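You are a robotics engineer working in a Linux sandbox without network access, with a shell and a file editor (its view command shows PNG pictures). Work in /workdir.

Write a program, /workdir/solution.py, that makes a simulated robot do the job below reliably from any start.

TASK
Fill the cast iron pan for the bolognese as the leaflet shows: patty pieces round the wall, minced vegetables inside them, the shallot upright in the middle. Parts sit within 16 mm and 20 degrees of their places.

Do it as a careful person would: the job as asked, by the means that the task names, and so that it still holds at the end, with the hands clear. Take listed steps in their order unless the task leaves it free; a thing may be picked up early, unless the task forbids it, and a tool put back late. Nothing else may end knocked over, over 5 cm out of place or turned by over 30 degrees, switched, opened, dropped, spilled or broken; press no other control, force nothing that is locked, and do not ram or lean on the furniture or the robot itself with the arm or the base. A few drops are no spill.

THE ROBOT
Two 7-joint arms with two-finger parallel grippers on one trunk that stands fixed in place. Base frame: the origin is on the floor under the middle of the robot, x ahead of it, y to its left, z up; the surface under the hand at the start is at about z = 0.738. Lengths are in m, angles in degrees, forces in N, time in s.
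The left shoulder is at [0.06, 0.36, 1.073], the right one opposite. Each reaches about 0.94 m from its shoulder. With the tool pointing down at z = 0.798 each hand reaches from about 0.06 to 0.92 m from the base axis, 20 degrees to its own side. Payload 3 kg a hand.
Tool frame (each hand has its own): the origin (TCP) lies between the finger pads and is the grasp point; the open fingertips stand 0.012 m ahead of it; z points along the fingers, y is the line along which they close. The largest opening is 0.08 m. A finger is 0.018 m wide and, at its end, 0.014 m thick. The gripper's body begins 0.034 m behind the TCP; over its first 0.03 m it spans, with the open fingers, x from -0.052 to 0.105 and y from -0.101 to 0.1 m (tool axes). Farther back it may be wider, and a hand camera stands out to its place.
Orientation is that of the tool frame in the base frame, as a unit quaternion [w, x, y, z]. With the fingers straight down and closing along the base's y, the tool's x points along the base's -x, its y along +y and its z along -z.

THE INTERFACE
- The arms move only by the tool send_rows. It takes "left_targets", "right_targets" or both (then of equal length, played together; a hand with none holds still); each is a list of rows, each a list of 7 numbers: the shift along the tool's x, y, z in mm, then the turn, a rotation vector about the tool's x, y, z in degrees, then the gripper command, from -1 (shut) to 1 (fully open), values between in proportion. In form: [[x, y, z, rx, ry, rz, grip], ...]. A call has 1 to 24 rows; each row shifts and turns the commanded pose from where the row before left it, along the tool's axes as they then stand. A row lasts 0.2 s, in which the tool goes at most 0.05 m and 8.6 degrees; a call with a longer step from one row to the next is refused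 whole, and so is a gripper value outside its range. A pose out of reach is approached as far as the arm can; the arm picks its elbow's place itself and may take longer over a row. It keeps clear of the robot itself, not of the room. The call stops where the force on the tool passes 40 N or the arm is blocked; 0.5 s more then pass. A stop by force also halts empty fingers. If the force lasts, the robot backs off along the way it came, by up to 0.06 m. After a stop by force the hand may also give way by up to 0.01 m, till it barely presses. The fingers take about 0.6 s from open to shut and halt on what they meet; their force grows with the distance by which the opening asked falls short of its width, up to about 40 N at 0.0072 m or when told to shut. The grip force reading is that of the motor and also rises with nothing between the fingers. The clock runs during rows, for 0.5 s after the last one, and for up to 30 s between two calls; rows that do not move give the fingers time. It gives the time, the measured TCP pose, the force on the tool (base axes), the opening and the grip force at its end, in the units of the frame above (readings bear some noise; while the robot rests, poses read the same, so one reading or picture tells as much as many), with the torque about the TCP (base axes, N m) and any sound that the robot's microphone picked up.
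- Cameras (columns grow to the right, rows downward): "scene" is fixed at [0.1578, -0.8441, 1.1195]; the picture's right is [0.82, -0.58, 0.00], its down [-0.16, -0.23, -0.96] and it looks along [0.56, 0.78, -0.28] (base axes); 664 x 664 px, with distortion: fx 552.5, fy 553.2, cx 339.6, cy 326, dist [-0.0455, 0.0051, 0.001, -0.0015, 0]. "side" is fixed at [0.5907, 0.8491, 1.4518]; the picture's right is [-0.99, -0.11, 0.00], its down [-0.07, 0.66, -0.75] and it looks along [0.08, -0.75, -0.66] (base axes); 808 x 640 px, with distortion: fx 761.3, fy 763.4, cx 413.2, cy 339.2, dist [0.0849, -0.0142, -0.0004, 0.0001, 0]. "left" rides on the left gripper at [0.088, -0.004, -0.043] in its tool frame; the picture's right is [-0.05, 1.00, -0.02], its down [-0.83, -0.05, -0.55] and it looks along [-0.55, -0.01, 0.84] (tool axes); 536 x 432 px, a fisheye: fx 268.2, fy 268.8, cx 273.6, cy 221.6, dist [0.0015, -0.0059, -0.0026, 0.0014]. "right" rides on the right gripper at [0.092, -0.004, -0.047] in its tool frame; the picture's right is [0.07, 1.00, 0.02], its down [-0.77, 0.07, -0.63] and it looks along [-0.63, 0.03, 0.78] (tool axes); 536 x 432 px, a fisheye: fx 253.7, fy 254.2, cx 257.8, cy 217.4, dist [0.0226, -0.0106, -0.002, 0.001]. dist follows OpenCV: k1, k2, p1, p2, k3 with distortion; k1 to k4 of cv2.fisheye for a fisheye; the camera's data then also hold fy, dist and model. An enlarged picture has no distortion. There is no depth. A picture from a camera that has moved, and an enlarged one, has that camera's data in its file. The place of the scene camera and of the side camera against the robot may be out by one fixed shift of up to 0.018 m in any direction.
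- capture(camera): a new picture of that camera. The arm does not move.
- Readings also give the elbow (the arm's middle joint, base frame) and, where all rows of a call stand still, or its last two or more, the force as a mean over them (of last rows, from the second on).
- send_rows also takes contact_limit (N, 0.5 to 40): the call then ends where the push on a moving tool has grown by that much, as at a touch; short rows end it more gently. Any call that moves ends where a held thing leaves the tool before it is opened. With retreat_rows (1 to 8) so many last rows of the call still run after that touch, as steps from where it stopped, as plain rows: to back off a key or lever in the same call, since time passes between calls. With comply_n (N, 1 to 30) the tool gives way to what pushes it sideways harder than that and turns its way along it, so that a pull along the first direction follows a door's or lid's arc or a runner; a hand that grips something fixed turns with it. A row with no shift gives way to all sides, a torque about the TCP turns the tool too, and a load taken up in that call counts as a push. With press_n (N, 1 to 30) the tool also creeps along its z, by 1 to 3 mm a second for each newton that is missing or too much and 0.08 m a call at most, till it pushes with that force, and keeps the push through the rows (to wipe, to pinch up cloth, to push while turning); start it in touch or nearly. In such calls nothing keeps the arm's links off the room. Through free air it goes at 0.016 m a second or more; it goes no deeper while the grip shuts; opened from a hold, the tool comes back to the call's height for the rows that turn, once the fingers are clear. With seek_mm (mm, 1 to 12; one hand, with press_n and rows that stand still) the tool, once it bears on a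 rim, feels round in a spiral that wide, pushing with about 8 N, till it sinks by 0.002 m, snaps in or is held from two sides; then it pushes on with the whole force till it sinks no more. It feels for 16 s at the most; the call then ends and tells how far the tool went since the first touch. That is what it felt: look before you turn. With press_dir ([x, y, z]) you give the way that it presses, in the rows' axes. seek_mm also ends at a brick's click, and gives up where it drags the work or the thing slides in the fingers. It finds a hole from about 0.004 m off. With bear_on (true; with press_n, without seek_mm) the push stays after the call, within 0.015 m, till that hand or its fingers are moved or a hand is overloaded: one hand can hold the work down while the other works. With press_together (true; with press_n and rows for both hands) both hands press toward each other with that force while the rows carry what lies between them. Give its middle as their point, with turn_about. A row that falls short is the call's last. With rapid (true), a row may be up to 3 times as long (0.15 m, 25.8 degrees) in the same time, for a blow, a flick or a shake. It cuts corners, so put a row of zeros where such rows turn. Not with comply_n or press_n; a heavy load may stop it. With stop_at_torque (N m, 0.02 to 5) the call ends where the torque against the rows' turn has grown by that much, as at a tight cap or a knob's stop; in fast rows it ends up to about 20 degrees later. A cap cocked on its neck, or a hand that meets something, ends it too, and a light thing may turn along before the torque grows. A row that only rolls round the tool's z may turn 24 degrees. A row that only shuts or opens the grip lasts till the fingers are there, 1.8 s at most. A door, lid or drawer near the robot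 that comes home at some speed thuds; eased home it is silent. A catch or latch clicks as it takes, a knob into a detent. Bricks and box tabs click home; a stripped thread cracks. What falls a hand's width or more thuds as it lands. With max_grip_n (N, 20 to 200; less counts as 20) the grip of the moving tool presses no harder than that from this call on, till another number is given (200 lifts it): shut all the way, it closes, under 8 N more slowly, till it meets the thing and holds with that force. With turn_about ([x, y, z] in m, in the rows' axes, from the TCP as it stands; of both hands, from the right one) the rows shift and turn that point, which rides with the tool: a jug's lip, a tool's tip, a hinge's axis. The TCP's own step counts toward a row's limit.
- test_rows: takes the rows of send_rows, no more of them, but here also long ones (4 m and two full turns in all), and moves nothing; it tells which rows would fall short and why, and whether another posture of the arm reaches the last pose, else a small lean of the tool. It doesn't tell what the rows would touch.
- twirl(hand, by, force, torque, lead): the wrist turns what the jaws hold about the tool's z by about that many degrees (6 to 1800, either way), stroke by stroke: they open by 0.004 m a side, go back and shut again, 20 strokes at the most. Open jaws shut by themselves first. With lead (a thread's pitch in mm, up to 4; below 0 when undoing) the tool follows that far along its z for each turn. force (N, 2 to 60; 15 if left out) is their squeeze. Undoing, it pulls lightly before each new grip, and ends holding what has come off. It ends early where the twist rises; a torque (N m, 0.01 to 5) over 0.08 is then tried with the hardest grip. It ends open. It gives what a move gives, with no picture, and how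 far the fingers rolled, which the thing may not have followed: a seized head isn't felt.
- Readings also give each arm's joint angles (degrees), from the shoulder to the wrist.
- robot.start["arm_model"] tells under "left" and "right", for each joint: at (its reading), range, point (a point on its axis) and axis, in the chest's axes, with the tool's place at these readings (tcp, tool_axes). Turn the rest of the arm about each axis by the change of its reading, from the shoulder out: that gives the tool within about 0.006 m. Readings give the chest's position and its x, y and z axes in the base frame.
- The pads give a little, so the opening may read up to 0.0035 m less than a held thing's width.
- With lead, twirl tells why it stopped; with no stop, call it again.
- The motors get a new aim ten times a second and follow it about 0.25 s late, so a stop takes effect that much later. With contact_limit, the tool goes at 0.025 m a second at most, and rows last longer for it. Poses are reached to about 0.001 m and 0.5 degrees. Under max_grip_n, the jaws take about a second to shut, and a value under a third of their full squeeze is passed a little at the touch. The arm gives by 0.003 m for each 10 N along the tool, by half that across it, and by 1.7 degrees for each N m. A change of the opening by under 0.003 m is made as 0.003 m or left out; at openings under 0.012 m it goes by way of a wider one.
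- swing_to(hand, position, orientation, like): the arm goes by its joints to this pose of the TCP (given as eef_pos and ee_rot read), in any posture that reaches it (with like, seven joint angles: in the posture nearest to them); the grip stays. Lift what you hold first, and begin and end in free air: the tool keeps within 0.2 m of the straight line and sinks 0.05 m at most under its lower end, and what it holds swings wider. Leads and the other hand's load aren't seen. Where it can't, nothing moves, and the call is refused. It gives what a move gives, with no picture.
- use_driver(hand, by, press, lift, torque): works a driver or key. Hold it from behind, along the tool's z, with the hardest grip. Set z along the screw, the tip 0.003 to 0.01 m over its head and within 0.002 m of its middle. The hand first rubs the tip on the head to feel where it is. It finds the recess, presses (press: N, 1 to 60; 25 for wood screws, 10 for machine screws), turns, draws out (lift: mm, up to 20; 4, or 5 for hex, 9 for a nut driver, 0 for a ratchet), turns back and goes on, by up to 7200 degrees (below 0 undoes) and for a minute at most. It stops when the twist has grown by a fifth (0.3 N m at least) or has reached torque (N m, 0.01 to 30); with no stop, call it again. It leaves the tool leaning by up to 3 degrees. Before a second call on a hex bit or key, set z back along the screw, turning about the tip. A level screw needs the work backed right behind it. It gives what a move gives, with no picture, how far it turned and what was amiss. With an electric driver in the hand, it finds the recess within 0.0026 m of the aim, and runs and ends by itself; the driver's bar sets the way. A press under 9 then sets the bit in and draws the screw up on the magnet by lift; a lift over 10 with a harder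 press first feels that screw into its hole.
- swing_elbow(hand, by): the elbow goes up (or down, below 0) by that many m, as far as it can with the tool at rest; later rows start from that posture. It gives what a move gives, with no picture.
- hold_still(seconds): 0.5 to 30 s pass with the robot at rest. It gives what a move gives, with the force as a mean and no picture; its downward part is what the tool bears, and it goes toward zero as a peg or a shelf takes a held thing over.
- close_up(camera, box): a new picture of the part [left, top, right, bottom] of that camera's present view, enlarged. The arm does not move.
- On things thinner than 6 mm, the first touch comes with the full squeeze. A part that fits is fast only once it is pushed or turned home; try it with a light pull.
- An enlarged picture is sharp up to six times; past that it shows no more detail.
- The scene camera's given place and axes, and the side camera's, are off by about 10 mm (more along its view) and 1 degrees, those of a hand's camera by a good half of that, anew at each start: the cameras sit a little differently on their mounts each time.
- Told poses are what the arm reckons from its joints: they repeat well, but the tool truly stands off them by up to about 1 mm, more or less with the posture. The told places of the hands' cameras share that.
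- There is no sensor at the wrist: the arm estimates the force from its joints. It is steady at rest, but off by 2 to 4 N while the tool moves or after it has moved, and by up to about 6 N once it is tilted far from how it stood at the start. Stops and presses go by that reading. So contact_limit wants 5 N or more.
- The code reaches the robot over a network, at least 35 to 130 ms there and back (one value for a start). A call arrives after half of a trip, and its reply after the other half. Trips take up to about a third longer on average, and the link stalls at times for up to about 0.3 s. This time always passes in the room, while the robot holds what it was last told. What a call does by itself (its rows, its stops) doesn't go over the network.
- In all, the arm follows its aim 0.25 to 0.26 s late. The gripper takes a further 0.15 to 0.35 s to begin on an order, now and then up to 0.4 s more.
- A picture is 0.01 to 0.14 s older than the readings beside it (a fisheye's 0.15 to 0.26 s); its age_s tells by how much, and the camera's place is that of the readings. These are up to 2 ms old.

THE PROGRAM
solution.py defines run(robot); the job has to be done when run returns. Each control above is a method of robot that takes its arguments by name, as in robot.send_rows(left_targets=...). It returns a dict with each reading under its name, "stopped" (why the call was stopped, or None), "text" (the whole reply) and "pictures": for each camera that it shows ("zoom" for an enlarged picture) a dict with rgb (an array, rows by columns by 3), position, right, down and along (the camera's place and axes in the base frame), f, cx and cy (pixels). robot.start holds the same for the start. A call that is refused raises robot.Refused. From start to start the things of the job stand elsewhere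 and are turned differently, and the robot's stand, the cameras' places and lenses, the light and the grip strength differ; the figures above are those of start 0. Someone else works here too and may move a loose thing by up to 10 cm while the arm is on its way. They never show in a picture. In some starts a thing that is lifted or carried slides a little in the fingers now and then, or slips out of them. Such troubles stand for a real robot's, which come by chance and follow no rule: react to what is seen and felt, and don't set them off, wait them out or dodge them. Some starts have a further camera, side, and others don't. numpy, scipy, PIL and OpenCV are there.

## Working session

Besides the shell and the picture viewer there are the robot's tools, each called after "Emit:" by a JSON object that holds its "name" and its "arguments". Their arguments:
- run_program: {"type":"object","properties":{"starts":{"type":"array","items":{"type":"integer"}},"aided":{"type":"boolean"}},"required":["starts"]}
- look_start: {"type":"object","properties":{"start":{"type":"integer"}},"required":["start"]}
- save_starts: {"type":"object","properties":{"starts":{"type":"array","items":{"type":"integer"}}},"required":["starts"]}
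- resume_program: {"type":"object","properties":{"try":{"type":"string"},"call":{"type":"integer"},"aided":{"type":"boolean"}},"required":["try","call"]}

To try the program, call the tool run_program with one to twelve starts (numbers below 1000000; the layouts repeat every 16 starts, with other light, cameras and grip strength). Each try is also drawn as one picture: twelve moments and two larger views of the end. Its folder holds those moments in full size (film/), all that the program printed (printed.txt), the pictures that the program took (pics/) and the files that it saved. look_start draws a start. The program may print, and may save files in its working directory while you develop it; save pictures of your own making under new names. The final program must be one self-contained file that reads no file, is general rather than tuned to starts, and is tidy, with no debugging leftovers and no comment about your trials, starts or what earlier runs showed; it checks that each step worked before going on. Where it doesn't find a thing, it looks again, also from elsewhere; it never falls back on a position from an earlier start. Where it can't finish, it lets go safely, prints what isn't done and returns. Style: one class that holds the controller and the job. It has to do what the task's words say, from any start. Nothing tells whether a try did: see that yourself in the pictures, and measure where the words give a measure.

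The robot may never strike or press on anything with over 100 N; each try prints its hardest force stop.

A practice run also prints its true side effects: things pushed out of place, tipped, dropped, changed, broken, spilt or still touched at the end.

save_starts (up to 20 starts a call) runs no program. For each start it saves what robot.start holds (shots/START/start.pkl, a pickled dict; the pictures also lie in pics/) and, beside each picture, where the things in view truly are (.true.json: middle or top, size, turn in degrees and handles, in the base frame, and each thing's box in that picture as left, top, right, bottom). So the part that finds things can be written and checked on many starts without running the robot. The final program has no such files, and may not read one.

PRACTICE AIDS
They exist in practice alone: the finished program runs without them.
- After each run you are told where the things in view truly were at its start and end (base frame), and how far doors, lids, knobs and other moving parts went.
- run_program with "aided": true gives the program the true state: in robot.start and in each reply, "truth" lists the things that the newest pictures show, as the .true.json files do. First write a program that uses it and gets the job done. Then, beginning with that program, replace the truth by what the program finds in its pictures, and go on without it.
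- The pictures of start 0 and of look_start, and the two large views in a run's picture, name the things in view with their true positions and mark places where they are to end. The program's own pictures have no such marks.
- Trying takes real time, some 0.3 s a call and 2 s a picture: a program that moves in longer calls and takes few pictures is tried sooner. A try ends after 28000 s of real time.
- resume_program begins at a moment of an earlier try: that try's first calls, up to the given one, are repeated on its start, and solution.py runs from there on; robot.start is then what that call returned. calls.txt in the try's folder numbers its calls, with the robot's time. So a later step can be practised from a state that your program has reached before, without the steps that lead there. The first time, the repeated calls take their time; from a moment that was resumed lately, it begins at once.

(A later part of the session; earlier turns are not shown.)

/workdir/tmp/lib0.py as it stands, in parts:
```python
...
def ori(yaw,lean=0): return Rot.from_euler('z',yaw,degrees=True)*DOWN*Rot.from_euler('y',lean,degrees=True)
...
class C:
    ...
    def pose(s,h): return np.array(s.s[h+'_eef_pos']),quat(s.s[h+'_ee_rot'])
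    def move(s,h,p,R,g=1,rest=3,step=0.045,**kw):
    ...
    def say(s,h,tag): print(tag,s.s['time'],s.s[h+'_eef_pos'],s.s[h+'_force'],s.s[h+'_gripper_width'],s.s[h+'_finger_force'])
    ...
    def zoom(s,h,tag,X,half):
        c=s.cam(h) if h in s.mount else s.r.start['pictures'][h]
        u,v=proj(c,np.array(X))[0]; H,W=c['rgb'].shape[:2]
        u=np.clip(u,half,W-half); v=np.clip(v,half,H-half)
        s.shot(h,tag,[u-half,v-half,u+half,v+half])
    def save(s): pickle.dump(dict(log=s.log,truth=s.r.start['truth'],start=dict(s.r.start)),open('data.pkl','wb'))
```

View /workdir/tmp/a.png

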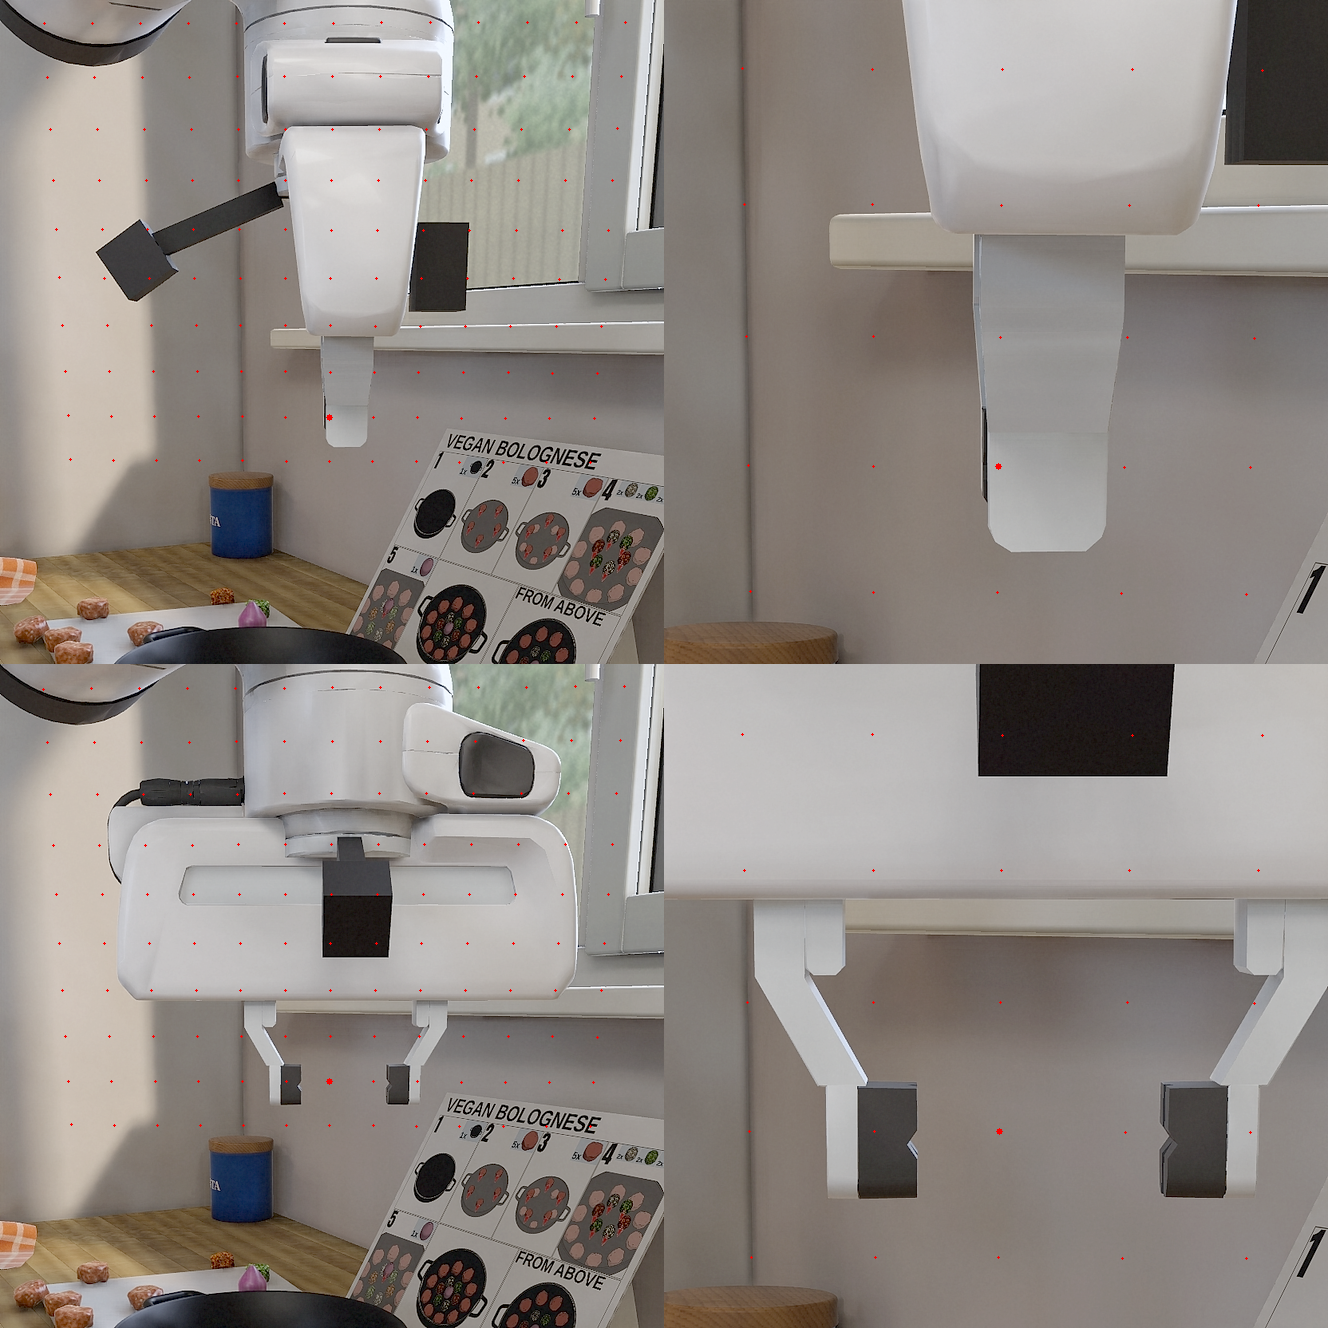

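View /workdir/tmp/b.png

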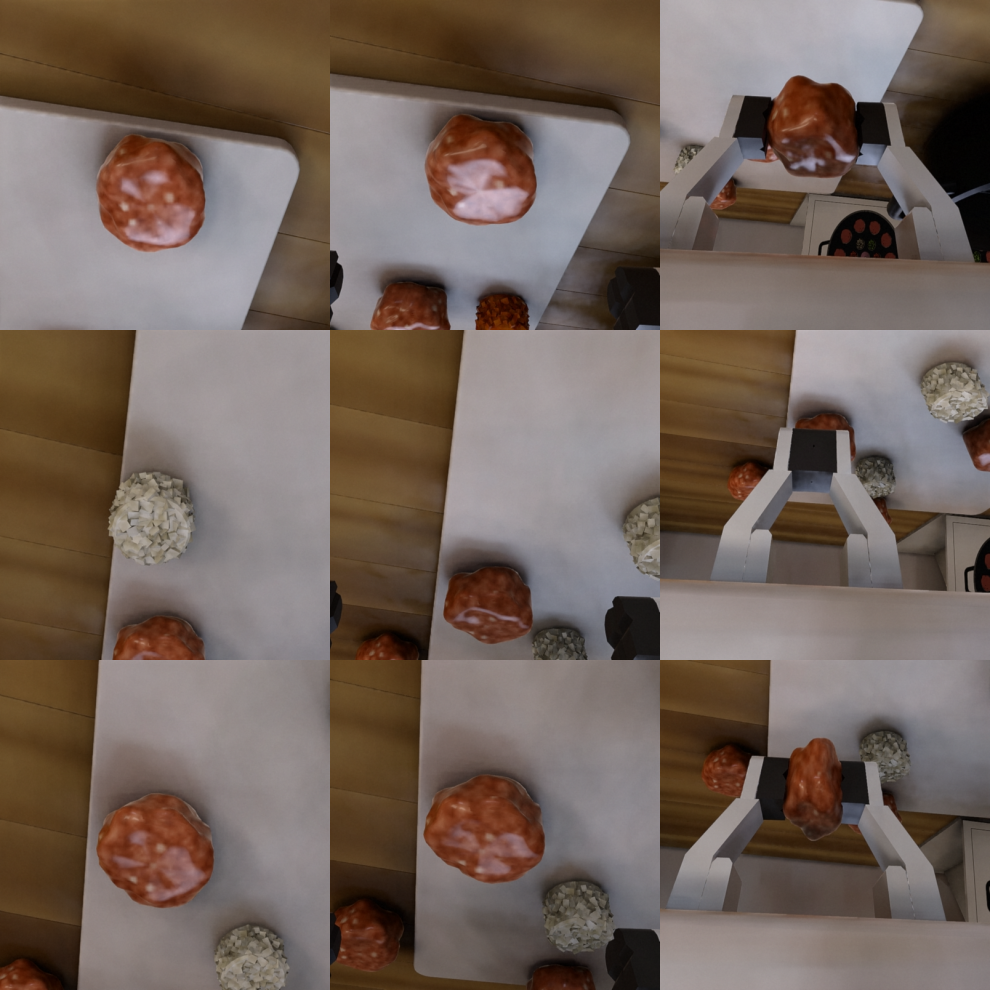

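```bash
cd /workdir && cat tmp/lib0.py > solution.py; cat >> solution.py <<'E'
def run(robot):
    c=C(robot)
    T=robot.start['truth']; pan=T[0]['centre']
    def setw(h,ws,**kw):
        c.s=robot.send_rows(**{h+'_targets':[[0,0,0,0,0,0,w/0.04-1] for w in ws]},**kw)
        return c.s[h+'_gripper_width'],c.s[h+'_finger_force']
    def test(h,p,size,F,name,R=ori(0)):
        c.move(h,p+[0,0,0.1],R); c.move(h,p+[0,0,0.04],R,g=(size+0.014)/0.04-1)
        c.zoom(h,'piece',p,100)
        c.move(h,p,R,g=(size+0.014)/0.04-1)
        w=size+0.003; log=[]; t0=c.s['time']
        a=setw(h,[w],max_grip_n=20)
        while a[1]<F and w>size-0.012:
            w-=0.0005 if a[1]>0.5 else 0.001
            a=setw(h,[w+0.0045,w]); log.append('%.1f/%.1f/%.1f'%(w*1000,a[0]*1000,a[1]))
        print(name,F,' '.join(log),'t',round(c.s['time']-t0,1))
        g=w/0.04-1
        c.move(h,p+[0,0,0.06],R,g=g); c.say(h,'  lift'); c.zoom(h,'held',c.pose(h)[0],110)
        c.s=robot.hold_still(seconds=6); c.say(h,'  held')
        c.move(h,p+[0,0,0.001],R,g=g)
        setw(h,[size+0.012])
        c.move(h,p+[0,0,0.1],R,g=(size+0.012)/0.04-1)
    for i,F in ((3,3),(9,5),(5,7),(7,9),(4,11),(6,13),(11,6),(13,14)):
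        t=T[i]; h='left' if t['centre'][1]>0 else 'right'
        test(h,np.array(t['centre'])+[0,0,0.009],t['size'][0],F,t['name'],ori(0 if i not in(11,4,6) else (80 if h=='right' else -80)))
    c.save()
    h='left'
    c.move(h,[0.55,0.35,0.95],ori(0)); c.say(h,'loop')
    for k in range(3):
        for rows in ([[30,0,0,0,0,0,1]]*4,[[0,0,0,0,0,8,1]]*8,[[0,0,0,0,5,0,1]]*5,[[0,0,0,0,-5,0,1]]*5,[[0,0,0,0,0,-8,1]]*8,[[-30,0,0,0,0,0,1]]*4):
            c.s=robot.send_rows(left_targets=rows)
        c.say(h,'loop'); c.s=robot.hold_still(seconds=1); c.say(h,'rest'); print(c.s['left_ee_rot'])
    print(robot.test_rows(left_targets=[[-200,0,0,0,0,0,1],[-200,0,150,0,0,0,1]]))
E
```

```text
(no output)
```

Emit:
{"name": "run_program", "arguments": {"starts": [16], "aided": true}}

```text
start 16: the program ran to its end; ended at 338 s after 199 calls; force stops 3, the hardest at 40 N; side effects: patty broken; patty broken; portion onion broken; picture: runs/006_start16/film.png
truly, at the start (base frame, m): cast iron pan middle [0.706, 0.001, 0.768], turned -88.0 degrees; patty piece middle [0.676, -0.286, 0.76], turned 136.0 degrees; patty piece middle [0.632, 0.413, 0.755], turned -105.0 degrees; patty piece middle [0.55, -0.251, 0.76], turned -131.0 degrees; patty piece middle [0.641, 0.331, 0.76], turned 45.0 degrees; patty piece middle [0.822, -0.355, 0.76], turned 151.0 degrees; patty piece middle [0.624, 0.263, 0.76], turned -9.0 degrees; patty piece middle [0.783, -0.475, 0.75], turned -161.0 degrees; patty piece middle [0.739, 0.45, 0.76], turned 69.0 degrees; patty piece middle [0.682, -0.412, 0.76], turned -92.0 degrees; patty piece middle [0.731, 0.291, 0.76], turned -134.0 degrees; minced carrot portion middle [0.684, -0.232, 0.759], turned -32.0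 degrees; minced celery portion middle [0.915, 0.314, 0.759], turned -111.0 degrees; minced onion portion middle [0.607, -0.419, 0.759], turned -65.0 degrees; minced carrot portion middle [0.923, 0.416, 0.754], turned 1.0 degrees; minced celery portion middle [0.838, 0.167, 0.753], turned 89.0 degrees
truly, at the end (base frame, m): cast iron pan middle [0.706, 0.001, 0.768], turned -88.0 degrees; patty piece middle [0.679, -0.288, 0.76], turned 135.0 degrees; patty piece middle [0.632, 0.413, 0.755], turned -105.0 degrees; patty piece middle [0.618, -0.265, 0.76], turned -129.0 degrees; patty piece middle [0.641, 0.331, 0.76], turned 47.0 degrees; patty piece middle [0.824, -0.358, 0.76], turned 150.0 degrees; patty piece middle [0.625, 0.265, 0.76], turned -5.0 degrees; patty piece middle [0.782, -0.475, 0.75], turned -165.0 degrees; patty piece middle [0.739, 0.45, 0.76], turned 69.0 degrees; patty piece middle [0.684, -0.414, 0.76], turned -93.0 degrees; patty piece middle [0.731, 0.291, 0.76], turned -134.0 degrees; minced carrot portion middle [0.683, -0.234, 0.759], turned -25.0 degrees; minced celery portion middle [0.915, 0.314, 0.759], turned -111.0 degrees; minced onion portion middle [0.607, -0.419, 0.759], turned -74.0 degrees; minced carrot portion middle [0.923, 0.416, 0.754], turned 1.0 degrees; minced celery portion middle [0.838, 0.167, 0.753], turned 89.0 degrees
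row 2 (row 2: the arm is stretched; short by 0.102 m and 0.0 degrees; no clear posture reaches the last pose from here)', 'truth': [{'name': 'cast iron pan', 'centre': [0.706, 0.001, 0.768], 'size': [0.372, 0.298, 0.062], 'yaw': -88.0, 'tilt': 0, 'foot_top_z': [0.737, 0.799]}, {'name': 'patty piece', 'centre': [0.679, -0.288, 0.76], 'size': [0.043, 0.043, 0.024], 'yaw': 135.0, 'tilt': 0, 'foot_top_z': [0.748, 0.772]}, {'name': 'patty piece', 'centre': [0.632, 0.413, 0.755], 'size': [0.043, 0.043, 0.024], 'yaw': -105.0, 'tilt': 20, 'foot_top_z': [0.736, 0.774]}, {'name': 'patty piece', 'centre': [0.618, -0.265, 0.76], 'size': [0.043, 0.043, 0.024], 'yaw': -129.0, 'tilt': 0, 'foot_top_z': [0.748, 0.772]}, {'name': 'patty piece', 'centre': [0.641, 0.331, 0.76], 'size': [0.043, 0.043, 0.024], 'yaw': 47.0, 'tilt': 0, 'foot_top_z': [0.748, 0.772]}, {'name': 'patty piece', 'centre': [0.824, -0.358, 0.76], 'size': [0.043, 0.043, 0.024], 'yaw': 150.0, 'tilt': 0, 'foot_top_z': [0.748, 0.772]}, {'name': 'patty piece', 'centre': [0.625, 0.265, 0.76], 'size': [0.043, 0.043, 0.024], 'yaw': -5.0, 'tilt': 0, 'foot_top_z': [0.748, 0.772]}, {'name': 'patty piece', 'centre': [0.782, -0.475, 0.75], 'size': [0.043, 0.043, 0.024], 'yaw': -165.0, 'tilt': 0, 'foot_top_z': [0.737, 0.762]}, {'name': 'patty piece', 'centre': [0.739, 0.45, 0.76], 'size': [0.043, 0.043, 0.024], 'yaw': 69.0, 'tilt': 0, 'foot_top_z': [0.748, 0.772]}, {'name': 'patty piece', 'centre': [0.684, -0.414, 0.76], 'size': [0.043, 0.043, 0.024], 'yaw': -93.0, 'tilt': 0, 'foot_top_z': [0.748, 0.772]}, {'name': 'patty piece', 'centre': [0.731, 0.291, 0.76], 'size': [0.043, 0.043, 0.024], 'yaw': -134.0, 'tilt': 0, 'foot_top_z': [0.748, 0.772]}, {'name': 'minced carrot portion', 'centre': [0.683, -0.234, 0.759], 'size': [0.032, 0.032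, 0.022], 'yaw': -25.0, 'tilt': 0, 'foot_top_z': [0.748, 0.77]}, {'name': 'minced celery portion', 'centre': [0.915, 0.314, 0.759], 'size': [0.032, 0.032, 0.022], 'yaw': -111.0, 'tilt': 0, 'foot_top_z': [0.748, 0.77]}, {'name': 'minced onion portion', 'centre': [0.607, -0.419, 0.759], 'size': [0.032, 0.032, 0.022], 'yaw': -74.0, 'tilt': 0, 'foot_top_z': [0.748, 0.77]}, {'name': 'minced carrot portion', 'centre': [0.923, 0.416, 0.754], 'size': [0.032, 0.032, 0.022], 'yaw': 1.0, 'tilt': 29, 'foot_top_z': [0.735, 0.774]}, {'name': 'minced celery portion', 'centre': [0.838, 0.167, 0.753], 'size': [0.032, 0.032, 0.022], 'yaw': 89.0, 'tilt': 23, 'foot_top_z': [0.736, 0.771]}], 'pictures': {}}
```

```bash
cd /workdir && cut -c1-900 $(ls -d runs/* | tail -1)/printed.txt | head -32
```

```text
patty piece 3 45.0/44.5/0.1 44.0/44.0/0.1 43.0/43.1/0.1 42.0/42.0/0.0 41.0/40.9/0.1 40.0/39.8/0.1 39.0/38.6/0.1 38.0/37.5/0.1 37.0/37.0/0.1 36.0/36.1/0.1 35.0/35.0/0.0 34.0/34.2/0.1 33.0/33.0/0.1 32.0/32.2/0.1 31.0/31.4/0.1 t 23.1
  lift 29.7 [0.5504, -0.2511, 0.8287] [0.8, 0.6, -0.6] 0.0314 0.0
  held 36.3 [0.5504, -0.2511, 0.8288] [1.0, 0.6, -0.6] 0.0314 0.1
patty piece 5 45.0/45.1/0.1 44.0/44.2/0.0 43.0/43.1/0.1 42.0/42.3/1.2 41.5/41.7/1.4 41.0/41.4/2.5 40.5/41.2/2.3 40.0/40.9/3.7 39.5/40.6/2.6 39.0/40.6/4.6 38.5/39.8/7.1 t 17.8
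  lift 65.3 [0.6821, -0.4118, 0.8285] [0.1, -1.0, -0.5] 0.0398 6.6
  held 71.9 [0.6821, -0.4117, 0.8284] [0.1, -1.0, -0.4] 0.0398 6.8
patty piece 7 45.0/45.4/0.0 44.0/44.2/0.1 43.0/43.4/0.1 42.0/42.6/0.7 41.5/42.0/1.2 41.0/41.2/3.1 40.5/40.3/0.7 40.0/40.6/1.2 39.5/40.0/2.4 39.0/39.8/3.3 38.5/34.7/16.3 t 19.2
  lift 102.2 [0.8219, -0.355, 0.8295] [-0.3, -0.4, -0.6] 0.0386 0.1
  held 108.8 [0.8219, -0.355, 0.8295] [-0.5, -0.3, -0.7] 0.0386 0.0
right [ 0.822 -0.355  0.77 ] [0.8224, -0.355, 0.7789] stopped in row 4 (right hand): the force on the tool passed its limit at 40 N (the readings are from after the stop); the commanded pose is now the measured one
patty piece 9 45.0/45.4/0.3 44.0/44.2/0.1 43.0/43.4/0.3 42.0/42.3/0.7 41.5/41.7/0.2 40.5/40.9/1.1 40.0/40.3/2.0 39.5/39.8/0.0 38.5/38.1/5.2 38.0/38.6/2.7 37.5/38.4/2.6 37.0/36.7/1.0 36.5/36.7/1.9 36.0/36.7/5.5 35.5/38.1/4.3 35.0/36.4/6.5 34.5/36.4/7.9 34.0/36.1/8.8 33.5/38.1/0.0 32.5/35.3/11.2 t 31.7
  lift 151.4 [0.7828, -0.4753, 0.8185] [-0.3, -0.8, -0.7] 0.0353 12.4
  held 158.1 [0.7828, -0.4753, 0.8186] [-0.4, -0.5, -0.9] 0.0353 12.3
patty piece 11 45.0/44.8/0.1 44.0/43.7/0.1 43.0/43.4/0.1 42.0/42.3/0.0 41.0/36.7/15.2 t 8.9
  lift 179.3 [0.6406, 0.3317, 0.8286] [-1.4, 0.4, 0.5] 0.0406 0.1
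  held 185.9 [0.6406, 0.3317, 0.8286] [-1.4, 0.4, 0.5] 0.0406 0.1
left [0.641 0.331 0.77 ] [0.6412, 0.33, 0.7778] stopped in row 4 (left hand): the force on the tool passed its limit at 40 N (the readings are from after the stop); the commanded pose is now the measured one
patty piece 13 45.0/44.5/0.0 44.0/44.5/0.1 43.0/42.6/0.0 42.0/42.6/0.2 41.0/40.0/3.7 40.5/40.6/1.9 40.0/40.6/2.5 39.5/37.8/22.9 t 14.1
  lift 210.2 [0.6232, 0.2629, 0.8294] [1.7, -0.9, 1.2] 0.0398 0.1
  held 216.9 [0.6232, 0.2628, 0.8294] [1.6, -0.8, 1.1] 0.0398 0.1
left [0.624 0.263 0.77 ] [0.6257, 0.2631, 0.7794] stopped in row 4 (left hand): the force on the tool passed its limit at 40 N (the readings are from after the stop); the commanded pose is now the measured one
minced carrot portion 6 34.0/33.6/0.1 33.0/32.5/0.1 32.0/31.6/0.1 31.0/31.4/0.5 30.0/27.7/3.4 29.5/28.6/3.2 29.0/28.6/2.9 28.5/23.5/12.3 t 17.8
  lift 246.3 [0.6839, -0.2318, 0.8284] [-0.6, -0.3, -0.9] 0.0286 0.1
  held 252.9 [0.6839, -0.2318, 0.8284] [-0.5, -0.2, -0.9] 0.0286 0.0
minced onion portion 14 34.0/33.9/0.0 33.0/33.3/0.2 32.0/32.5/0.0 31.0/31.4/0.7 30.5/30.8/0.8 30.0/30.0/1.3 29.5/29.4/1.6 29.0/29.1/2.0 28.5/28.8/0.1 27.5/23.8/16.0 t 20.8
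  lift 286.2 [0.6067, -0.419, 0.8279] [-0.4, -1.0, -0.9] 0.0274 0.0
  held 292.8 [0.6068, -0.4189, 0.8278] [-0.3, -0.9, -1.1] 0.0274 0.0
loop 300.7 [0.5495, 0.3502, 0.9501] [0.5, -0.1, 0.3] 0.0798 0.1
loop 311.1 [0.5498, 0.35, 0.9499] [3.2, -1.2, -0.1] 0.0798 0.0
rest 312.6 [0.5494, 0.35, 0.9497] [3.3, -1.0, -0.3] 0.0798 0.1
[0.002, -0.001, 1.0, 0.0]
loop 322.8 [0.5494, 0.3498, 0.9502] [-0.1, -0.6, -1.5] 0.0798 0.0
```

```bash
cd /workdir && tail -n 1 $(ls -d runs/* | tail -1)/printed.txt | cut -c1-420; tail -n 6 $(ls -d runs/* | tail -1)/printed.txt | head -5; cat tmp/lib0.py > solution.py; cat >> solution.py <<'E'
def run(robot):
    c=C(robot); out=open('log.txt','w')
    def P(*a): print(*a,file=out,flush=True)
    def setw(h,ws,**kw):
        c.s=robot.send_rows(**{h+'_targets':[[0,0,0,0,0,0,w/0.04-1] for w in ws]},**kw)
        return c.s[h+'_gripper_width'],c.s[h+'_finger_force']
    h='right'
    for st in (1,2,3.05):
        setw(h,[0.06]); t0=c.s['time']
        P('step',st,' '.join('%.1f/%.1f'%(60-st*k,setw(h,[(60-st*k)/1000])[0]*1000) for k in range(1,9)),c.s['time']-t0)
    setw(h,[0.06])
    P('pair',' '.join('%.1f/%.1f'%(60-k,setw(h,[(64.5-k)/1000,(60-k)/1000])[0]*1000) for k in range(1,14)))
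    def test(h,i,F,R,off):
        for k in range(2):
            t=robot.hold_still(seconds=0.5)['truth'][i]; p=np.array(t['centre'])+[0,0,0.009]; size=t['size'][0]
            if k==0: c.move(h,p+[0,0,0.1],R)
            c.move(h,p+[0,0,0.035],R,g=(size+0.014)/0.04-1)
        c.move(h,p,R,g=(size+0.014)/0.04-1)
        for rep in range(3):
            w=size+0.006+off+rep*0.001; log=[]; a=(0,0)
            while a[1]<F and w>size-0.012:
                w-=0.0031
                a=setw(h,[w]); log.append('%.1f/%.1f/%.1f'%(w*1000,a[0]*1000,a[1]))
            a=setw(h,[w]); log.append('again %.1f/%.1f'%(a[0]*1000,a[1]))
            g=w/0.04-1
            if rep==2:
                c.move(h,p+[0,0,0.06],R,g=g); log.append('lift %.1f/%.1f'%(c.s[h+'_gripper_width']*1000,c.s[h+'_finger_force']))
                c.move(h,p+[-0.1,0,0.12],R,g=g,rest=0);c.move(h,p+[0,0,0.06],R,g=g); c.zoom(h,'held',c.pose(h)[0],110)
                c.s=robot.hold_still(seconds=6); log.append('held %.1f/%.1f'%(c.s[h+'_gripper_width']*1000,c.s[h+'_finger_force']))
                q=[u for u in c.s['truth'] if u['centre'][2]>0.8]
                log.append(str([(np.round(np.array(u['centre'])-c.pose(h)[0],3),u['tilt']) for u in q]))
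                c.move(h,p+[0,0,0.001],R,g=g,contact_limit=6)
            P(t['name'],' '.join(log))
            setw(h,[size+0.014])
        c.move(h,p+[0,0,0.1],R,g=(size+0.014)/0.04-1)
    for n,i in enumerate((3,9,5,7,4,6,11,13)):
        h='left' if robot.start['truth'][i]['centre'][1]>0 else 'right'
        robot.capture(camera='side')
        test(h,i,1.5,ori(0 if i not in(11,4,6) else (80 if h=='right' else -80)),0.0004*n%0.001)
    c.save()
E
```

```text
{'stopped': None, 'text': 'left hand would fall short: row 2 (row 2: the arm is stretched; short by 0.102 m and 0.0 degrees; no clear posture reaches the last pose from here)', 'left hand would fall short': 'row 2 (row 2: the arm is stretched; short by 0.102 m and 0.0 degrees; no clear posture reaches the last pose from here)', 'truth': [{'name': 'cast iron pan', 'centre': [0.706, 0.001, 0.768], 'size': [0.372, 0.298
rest 324.4 [0.5493, 0.3497, 0.9498] [-0.3, -0.8, -1.9] 0.0798 0.1
[-0.001, 0.0, 1.0, -0.001]
loop 336.1 [0.5497, 0.3498, 0.9502] [-0.2, -0.2, 0.3] 0.0798 0.0
rest 337.6 [0.5495, 0.3497, 0.9497] [0.4, 0.2, 0.9] 0.0798 0.0
[0.001, -0.001, 1.0, 0.0]
```

Emit:
{"name": "run_program", "arguments": {"starts": [32], "aided": true}}

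```text
start 32: the program ran to its end; ended at 410 s after 291 calls; force stops 0; side effects: patty broken; patty broken; patty broken; patty broken; patty broken; portion onion broken; picture: runs/007_start32/film.png
truly, at the start (base frame, m): cast iron pan middle [0.706, 0.001, 0.768], turned -88.0 degrees; patty piece middle [0.676, -0.286, 0.76], turned 136.0 degrees; patty piece middle [0.632, 0.413, 0.755], turned -105.0 degrees; patty piece middle [0.55, -0.251, 0.76], turned -131.0 degrees; patty piece middle [0.641, 0.331, 0.76], turned 45.0 degrees; patty piece middle [0.822, -0.355, 0.76], turned 151.0 degrees; patty piece middle [0.624, 0.263, 0.76], turned -9.0 degrees; patty piece middle [0.783, -0.475, 0.75], turned -161.0 degrees; patty piece middle [0.739, 0.45, 0.76], turned 69.0 degrees; patty piece middle [0.682, -0.412, 0.76], turned -92.0 degrees; patty piece middle [0.731, 0.291, 0.76], turned -134.0 degrees; minced carrot portion middle [0.684, -0.232, 0.759], turned -32.0 degrees; minced celery portion middle [0.915, 0.314, 0.759], turned -111.0 degrees; minced onion portion middle [0.607, -0.419, 0.759], turned -65.0 degrees; minced carrot portion middle [0.923, 0.416, 0.754], turned 1.0 degrees; minced celery portion middle [0.838, 0.167, 0.753], turned 89.0 degrees
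truly, at the end (base frame, m): cast iron pan middle [0.706, 0.001, 0.768], turned -88.0 degrees; patty piece middle [0.677, -0.287, 0.76], turned 136.0 degrees; patty piece middle [0.632, 0.413, 0.755], turned -105.0 degrees; patty piece middle [0.551, -0.252, 0.76], turned -131.0 degrees; patty piece middle [0.642, 0.328, 0.76], turned 57.0 degrees; patty piece middle [0.823, -0.356, 0.76], turned 150.0 degrees; patty piece middle [0.624, 0.261, 0.76], turned -5.0 degrees; patty piece middle [0.782, -0.475, 0.75], turned -165.0 degrees; patty piece middle [0.739, 0.45, 0.76], turned 69.0 degrees; patty piece middle [0.681, -0.414, 0.76], turned -92.0 degrees; patty piece middle [0.731, 0.291, 0.76], turned -134.0 degrees; minced carrot portion middle [0.767, -0.244, 0.759], turned -25.0 degrees; minced celery portion middle [0.915, 0.314, 0.759], turned -111.0 degrees; minced onion portion middle [0.605, -0.419, 0.759], turned -79.0 degrees; minced carrot portion middle [0.923, 0.416, 0.754], turned 1.0 degrees; minced celery portion middle [0.838, 0.167, 0.753], turned 89.0 degrees
```

```bash
cd /workdir && cut -c1-400 $(ls -d runs/* | tail -1)/log.txt
```

```text
step 1 59.0/59.9 58.0/57.0 57.0/57.0 56.0/57.0 55.0/54.0 54.0/54.0 53.0/54.0 52.0/51.0 7.6
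step 2 58.0/57.0 56.0/57.0 54.0/54.0 52.0/51.0 50.0/51.0 48.0/48.1 46.0/45.1 44.0/45.1 8.5
step 3.05 57.0/57.0 53.9/54.0 50.9/51.0 47.8/48.1 44.8/45.1 41.7/42.1 38.7/38.9 35.6/35.9 10.200000000000003
pair 59.0/58.9 58.0/57.8 57.0/57.0 56.0/55.9 55.0/54.8 54.0/53.7 53.0/52.9 52.0/51.8 51.0/50.8 50.0/49.7 49.0/49.1 48.0/48.3 47.0/47.5
patty piece 45.9/45.6/0.0 42.8/42.4/0.1 39.7/40.2/2.8 again 40.2/2.7
patty piece 46.9/47.3/0.1 43.8/44.3/0.0 40.7/40.8/1.5 again 40.8/1.9
patty piece 47.9/47.8/0.0 44.8/44.8/0.1 41.7/41.6/0.1 38.6/33.5/17.5 again 38.9/0.0 lift 38.9/0.1 held 38.9/0.1 []
patty piece 46.3/45.9/0.0 43.2/42.9/0.1 40.1/40.2/4.7 again 40.2/4.7
patty piece 47.3/47.0/0.0 44.2/44.0/0.0 41.1/40.2/4.3 again 40.2/4.4
patty piece 48.3/48.3/0.0 45.2/45.1/0.0 42.1/42.4/0.1 39.0/38.6/9.6 again 38.6/9.4 lift 38.6/10.0 held 38.6/10.0 [(array([ 0.001,  0.   , -0.009]), 0)]
patty piece 46.7/46.7/0.1 43.6/43.7/0.0 40.5/40.2/4.6 again 40.2/4.5
patty piece 47.7/47.3/0.0 44.6/44.3/0.0 41.5/41.6/1.6 again 41.6/1.5
patty piece 48.7/48.6/0.1 45.6/45.6/0.1 42.5/42.7/0.0 39.4/33.5/14.4 again 38.9/0.0 lift 38.9/0.1 held 38.9/0.1 []
patty piece 46.1/46.2/0.7 43.0/43.2/0.0 39.9/39.4/4.9 again 39.4/4.0
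patty piece 47.1/47.3/0.0 44.0/44.3/0.1 40.9/41.3/0.0 37.8/37.5/0.2 34.7/34.8/1.9 again 34.8/1.8
patty piece 48.1/47.8/0.0 45.0/44.8/0.1 41.9/41.8/0.1 38.8/38.9/0.2 35.7/35.9/0.3 32.6/28.1/21.5 again 32.4/0.0 lift 32.4/0.0 held 32.4/0.1 []
patty piece 46.5/45.9/0.1 43.4/42.9/0.0 40.3/40.8/2.9 again 40.8/3.4
patty piece 47.5/47.8/0.0 44.4/44.8/0.0 41.3/40.2/3.9 again 40.2/4.5
patty piece 48.5/48.3/0.0 45.4/45.1/0.1 42.3/42.4/0.3 39.2/33.5/15.1 again 39.2/0.1 lift 39.2/0.0 held 39.2/0.1 []
patty piece 45.9/45.9/0.1 42.8/42.9/0.1 39.7/34.0/16.7 again 39.7/0.1
patty piece 46.9/46.7/0.0 43.8/43.7/0.1 40.7/40.8/0.0 37.6/37.8/0.7 34.5/34.3/10.6 again 34.3/10.5
patty piece 47.9/47.5/0.1 44.8/44.3/0.1 41.7/41.3/0.0 38.6/38.3/0.0 35.5/35.4/3.6 again 35.4/4.4 lift 35.4/3.8 held 35.4/4.3 [(array([ 0.001, -0.001, -0.009]), 1)]
minced carrot portion 35.3/35.1/0.1 32.2/32.1/0.1 29.1/29.4/1.2 26.0/25.1/7.1 again 25.1/7.7
minced carrot portion 36.3/36.2/0.1 33.2/33.2/0.1 30.1/30.5/0.3 27.0/25.7/2.9 again 25.7/2.6
minced carrot portion 37.3/37.5/0.1 34.2/34.6/0.1 31.1/30.5/0.0 28.0/28.1/1.1 24.9/24.3/5.2 again 24.3/5.0 lift 24.3/4.7 held 24.3/5.4 [(array([-0.001, -0.002, -0.01 ]), 0)]
minced onion portion 35.7/35.9/0.0 32.6/32.9/0.2 29.5/28.9/2.2 again 28.9/1.6
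minced onion portion 36.7/37.0/0.2 33.6/34.0/0.2 30.5/29.2/1.6 again 29.2/1.8
minced onion portion 37.7/38.1/0.0 34.6/35.1/0.1 31.5/31.3/0.5 28.4/22.4/16.1 again 28.6/0.0 lift 28.6/0.0 held 28.6/0.0 []
```

```bash
cd /workdir; cat tmp/lib0.py > solution.py; cat >> solution.py <<'E'
def run(robot):
    c=C(robot); out=open('log.txt','w')
    def P(*a): print(*a,file=out,flush=True)
    def setw(h,w,mode=0):
        t=c.s['time']; g=w/0.04-1
        rows=[[0,0,0,0,0,0,g]] if mode==0 else [[0,0,0.3,0,0,0,g],[0,0,-0.3,0,0,0,g]]*2
        c.s=robot.send_rows(**{h+'_targets':rows})
        return c.s[h+'_gripper_width'],c.s[h+'_finger_force'],c.s['time']-t
    def test(h,i,R,mode):
        for k in range(2):
            t=robot.hold_still(seconds=0.5)['truth'][i]; p=np.array(t['centre'])+[0,0,0.009]; size=t['size'][0]
            if k==0: c.move(h,p+[0,0,0.1],R)
            c.move(h,p+[0,0,0.035],R,g=(size+0.014)/0.04-1)
        c.move(h,p,R,g=(size+0.014)/0.04-1)
        w=size+0.002; log=[]; a=(0,0)
        while a[1]<9 and w>size-0.009:
            w-=0.0005
            setw(h,w+0.005)
            a=setw(h,w,mode); 
            if a[1]>0.25 or log: log.append('%.1f/%+.1f/%.1fN/%.1fs'%(w*1000,(a[0]-w)*1000,a[1],a[2]))
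        for k in range(2):
            c.s=robot.hold_still(seconds=1); log.append('held %.1f/%.1f'%(c.s[h+'_gripper_width']*1000,c.s[h+'_finger_force']))
        P(t['name'][:13],'mode',mode,' '.join(log))
        setw(h,size+0.014)
        c.move(h,p+[0,0,0.1],R,g=(size+0.014)/0.04-1)
    for n,i in enumerate((3,9,5,7,4,6,8,10,11,13)):
        h='left' if robot.start['truth'][i]['centre'][1]>0 else 'right'
        test(h,i,ori(0 if i not in(11,4,6) else (80 if h=='right' else -80)),n%2)
    P(setw('left',0),setw('right',0))
E
```

```text
(no output)
```

Emit:
{"name": "run_program", "arguments": {"starts": [32], "aided": true}}

```text
start 32: the program ran to its end; ended at 555 s after 410 calls; force stops 0; side effects: patty broken; patty broken; patty broken; patty broken; patty broken; patty broken; picture: runs/008_start32/film.png
truly, at the start (base frame, m): cast iron pan middle [0.706, 0.001, 0.768], turned -88.0 degrees; patty piece middle [0.676, -0.286, 0.76], turned 136.0 degrees; patty piece middle [0.632, 0.413, 0.755], turned -105.0 degrees; patty piece middle [0.55, -0.251, 0.76], turned -131.0 degrees; patty piece middle [0.641, 0.331, 0.76], turned 45.0 degrees; patty piece middle [0.822, -0.355, 0.76], turned 151.0 degrees; patty piece middle [0.624, 0.263, 0.76], turned -9.0 degrees; patty piece middle [0.783, -0.475, 0.75], turned -161.0 degrees; patty piece middle [0.739, 0.45, 0.76], turned 69.0 degrees; patty piece middle [0.682, -0.412, 0.76], turned -92.0 degrees; patty piece middle [0.731, 0.291, 0.76], turned -134.0 degrees; minced carrot portion middle [0.684, -0.232, 0.759], turned -32.0 degrees; minced celery portion middle [0.915, 0.314, 0.759], turned -111.0 degrees; minced onion portion middle [0.607, -0.419, 0.759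], turned -65.0 degrees; minced carrot portion middle [0.923, 0.416, 0.754], turned 1.0 degrees; minced celery portion middle [0.838, 0.167, 0.753], turned 89.0 degrees
truly, at the end (base frame, m): cast iron pan middle [0.706, 0.001, 0.768], turned -88.0 degrees; patty piece middle [0.678, -0.287, 0.76], turned 136.0 degrees; patty piece middle [0.631, 0.413, 0.755], turned -105.0 degrees; patty piece middle [0.551, -0.252, 0.76], turned -135.0 degrees; patty piece middle [0.643, 0.328, 0.76], turned 57.0 degrees; patty piece middle [0.824, -0.357, 0.76], turned 151.0 degrees; patty piece middle [0.624, 0.264, 0.76], turned -5.0 degrees; patty piece middle [0.782, -0.473, 0.75], turned -165.0 degrees; patty piece middle [0.739, 0.449, 0.76], turned 70.0 degrees; patty piece middle [0.683, -0.414, 0.76], turned -92.0 degrees; patty piece middle [0.731, 0.291, 0.76], turned -135.0 degrees; minced carrot portion middle [0.685, -0.235, 0.759], turned -23.0 degrees; minced celery portion middle [0.915, 0.314, 0.759], turned -111.0 degrees; minced onion portion middle [0.608, -0.42, 0.759], turned -68.0 degrees; minced carrot portion middle [0.923, 0.416, 0.754], turned 0.0 degrees; minced celery portion middle [0.838, 0.167, 0.753], turned 90.0 degrees
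```

```bash
cd /workdir; cat $(ls -d runs/* | tail -1)/log.txt
```

```text
patty piece mode 0 38.5/-0.2/0.6N/1.1s 38.0/+0.6/0.0N/5.5s 37.5/-1.0/5.0N/1.1s 37.0/+0.3/0.0N/2.0s 36.5/-0.3/0.0N/1.2s 36.0/+0.2/0.1N/1.1s 35.5/-0.1/0.0N/1.1s 35.0/+0.4/0.1N/0.9s 34.5/+0.3/1.4N/1.0s 34.0/+0.3/2.2N/0.9s held 34.3/2.0 held 34.3/2.1
patty piece mode 1 42.5/-0.4/0.7N/1.6s 42.0/+0.4/0.5N/1.5s 41.5/+0.1/1.6N/1.5s 41.0/+0.3/2.5N/1.7s 40.5/+0.3/2.6N/1.8s 40.0/+0.8/3.5N/1.8s 39.5/-6.0/16.3N/1.3s held 39.7/0.1 held 39.7/0.0
patty piece mode 0 42.0/-0.2/0.9N/0.9s 41.5/-1.0/3.6N/1.1s 41.0/-3.7/23.7N/0.9s held 40.8/0.0 held 40.8/0.0
patty piece mode 1 44.5/+0.6/0.4N/1.8s 44.0/+0.0/0.4N/1.6s 43.5/+0.5/0.2N/1.6s 43.0/-0.1/0.4N/1.6s 42.5/+0.4/0.7N/1.5s 42.0/+0.1/0.1N/1.7s 41.5/+0.3/0.0N/1.7s 41.0/+0.3/1.0N/1.8s 40.5/+0.3/1.8N/1.8s 40.0/+0.2/2.9N/1.7s 39.5/+0.5/2.8N/1.7s 39.0/+0.7/2.7N/1.8s 38.5/+0.4/5.3N/1.6s 38.0/+0.9/4.9N/1.6s 37.5/-0.2/0.0N/2.0s 37.0/+0.3/0.1N/1.6s 36.5/-0.3/0.1N/1.7s 36.0/+0.2/0.1N/1.7s 35.5/-0.1/0.6N/1.5s 35.0/+0.4/0.4N/6.2s 34.5/+0.3/1.5N/1.8s 34.0/+0.3/2.4N/2.0s held 34.3/2.1 held 34.3/2.3
patty piece mode 0 41.5/+0.1/0.8N/1.1s 41.0/+0.0/1.9N/1.3s 40.5/+0.3/2.7N/1.0s 40.0/+0.5/3.4N/1.2s 39.5/+0.2/5.4N/0.9s 39.0/+0.7/5.1N/1.2s 38.5/-5.6/15.7N/1.5s held 38.1/0.0 held 38.1/0.1
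patty piece mode 1 39.0/-0.1/1.3N/1.6s 38.5/-1.5/4.6N/1.6s 38.0/-0.2/0.0N/1.7s 37.5/+0.3/0.0N/1.7s 37.0/+0.0/0.1N/1.5s 36.5/+0.5/0.1N/1.7s 36.0/+0.2/1.9N/1.5s 35.5/+0.1/2.0N/1.3s 35.0/+0.4/3.0N/1.5s 34.5/+0.6/2.8N/1.7s 34.0/+0.0/5.1N/1.4s held 34.0/5.3 held 34.0/5.3
patty piece mode 0 41.5/-0.2/1.3N/1.0s 41.0/-1.3/4.3N/1.2s 40.5/-0.8/4.3N/1.0s 40.0/+0.2/2.4N/0.9s 39.5/+0.7/3.0N/0.9s 39.0/-0.1/7.0N/1.3s 38.5/-5.8/15.9N/1.5s held 38.6/0.1 held 38.6/0.0
patty piece mode 1 41.0/-0.2/1.3N/1.6s 40.5/-1.3/4.3N/1.8s 40.0/-1.1/4.0N/1.9s 39.5/+0.2/2.4N/1.6s 39.0/+0.4/3.1N/1.6s 38.5/+0.1/5.2N/1.8s 38.0/+0.9/4.9N/1.5s 37.5/-5.1/18.9N/1.3s held 37.8/0.0 held 37.8/0.1
minced carrot mode 0 31.0/+0.3/0.8N/1.0s 30.5/+0.0/1.2N/0.9s 30.0/-1.1/1.9N/1.1s 29.5/-0.9/2.0N/1.2s 29.0/+0.2/1.5N/1.1s 28.5/+0.1/2.8N/0.9s 28.0/+0.1/2.4N/1.1s 27.5/+0.3/2.6N/1.1s 27.0/-5.4/17.0N/1.1s held 27.0/0.0 held 27.0/0.0
minced onion  mode 1 31.0/+0.3/0.4N/1.8s 30.5/+0.0/1.2N/1.6s 30.0/-1.1/2.3N/1.9s 29.5/-0.6/2.0N/1.2s 29.0/+0.2/1.2N/1.7s 28.5/+0.1/2.3N/1.5s 28.0/+0.4/1.9N/1.7s 27.5/+0.6/3.1N/1.7s 27.0/-5.4/18.0N/1.2s held 26.7/0.1 held 26.7/0.1
(0.0, 30.2, 1.3999999999999773) (0.0, 32.3, 1.8000000000000682)
```

```bash
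cd /workdir; cat tmp/lib0.py > solution.py; cat >> solution.py <<'E'
def run(robot):
    c=C(robot); out=open('log.txt','w')
    def P(*a): print(*a,file=out,flush=True)
    def setw(h,*ws):
        t=c.s['time']
        c.s=robot.send_rows(**{h+'_targets':[[0,0,0,0,0,0,w/0.04-1] for w in ws]})
        return c.s[h+'_gripper_width'],c.s[h+'_finger_force'],c.s['time']-t
    setw('right',0.06)
    P(' '.join('%.1f/%.1f'%(w,setw('right',w/1000)[0]*1000) for w in (58.9,58.7,58.6,58.45,58.3,58.1)))
    P(list(robot.capture(camera='side')))
    def test(h,i,R,mode):
        for k in range(2):
            t=robot.hold_still(seconds=0.5)['truth'][i]; p=np.array(t['centre'])+[0,0,0.009]; size=t['size'][0]
            if k==0: c.move(h,p+[0,0,0.1],R)
            c.move(h,p+[0,0,0.035],R,g=(size+0.014)/0.04-1)
        c.move(h,p,R,g=(size+0.014)/0.04-1)
        w=size+0.001; log=[]; a=(0,0)
        while mode==0 and a[1]<9 and w>size-0.006:
            w-=0.0004
            a=setw(h,w+0.007,w+0.003,w+0.0012)
            log.append('%.1f/%+.1f/%.1fN'%(w*1000,(a[0]-w)*1000,a[1]))
        if mode==1:
            try:
                t0=c.s['time'];c.s=robot.twirl(hand=h,by=-6,force=3,lead=-1); log.append(c.s['text'].split('left_eef')[0]+c.s['text'][-200:]+str((c.s['stopped'],c.s[h+'_gripper_width'],c.s[h+'_finger_force'],c.s['time']-t0)))
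            except robot.Refused as e: log.append(str(e))
        P(t['name'][:13],' '.join(log),c.s['truth'][i]['size'])
        setw(h,size+0.014)
        c.move(h,p+[0,0,0.1],R,g=(size+0.014)/0.04-1)
        if mode==1: c.zoom(h,'after',p,60)
    for n,i in enumerate((3,9,5,7,4,6,11,13,8)):
        h='left' if robot.start['truth'][i]['centre'][1]>0 else 'right'
        test(h,i,ori(0 if i not in(11,4,6) else (80 if h=='right' else -80)),int(i==8))
E
```

```text
(no output)
```

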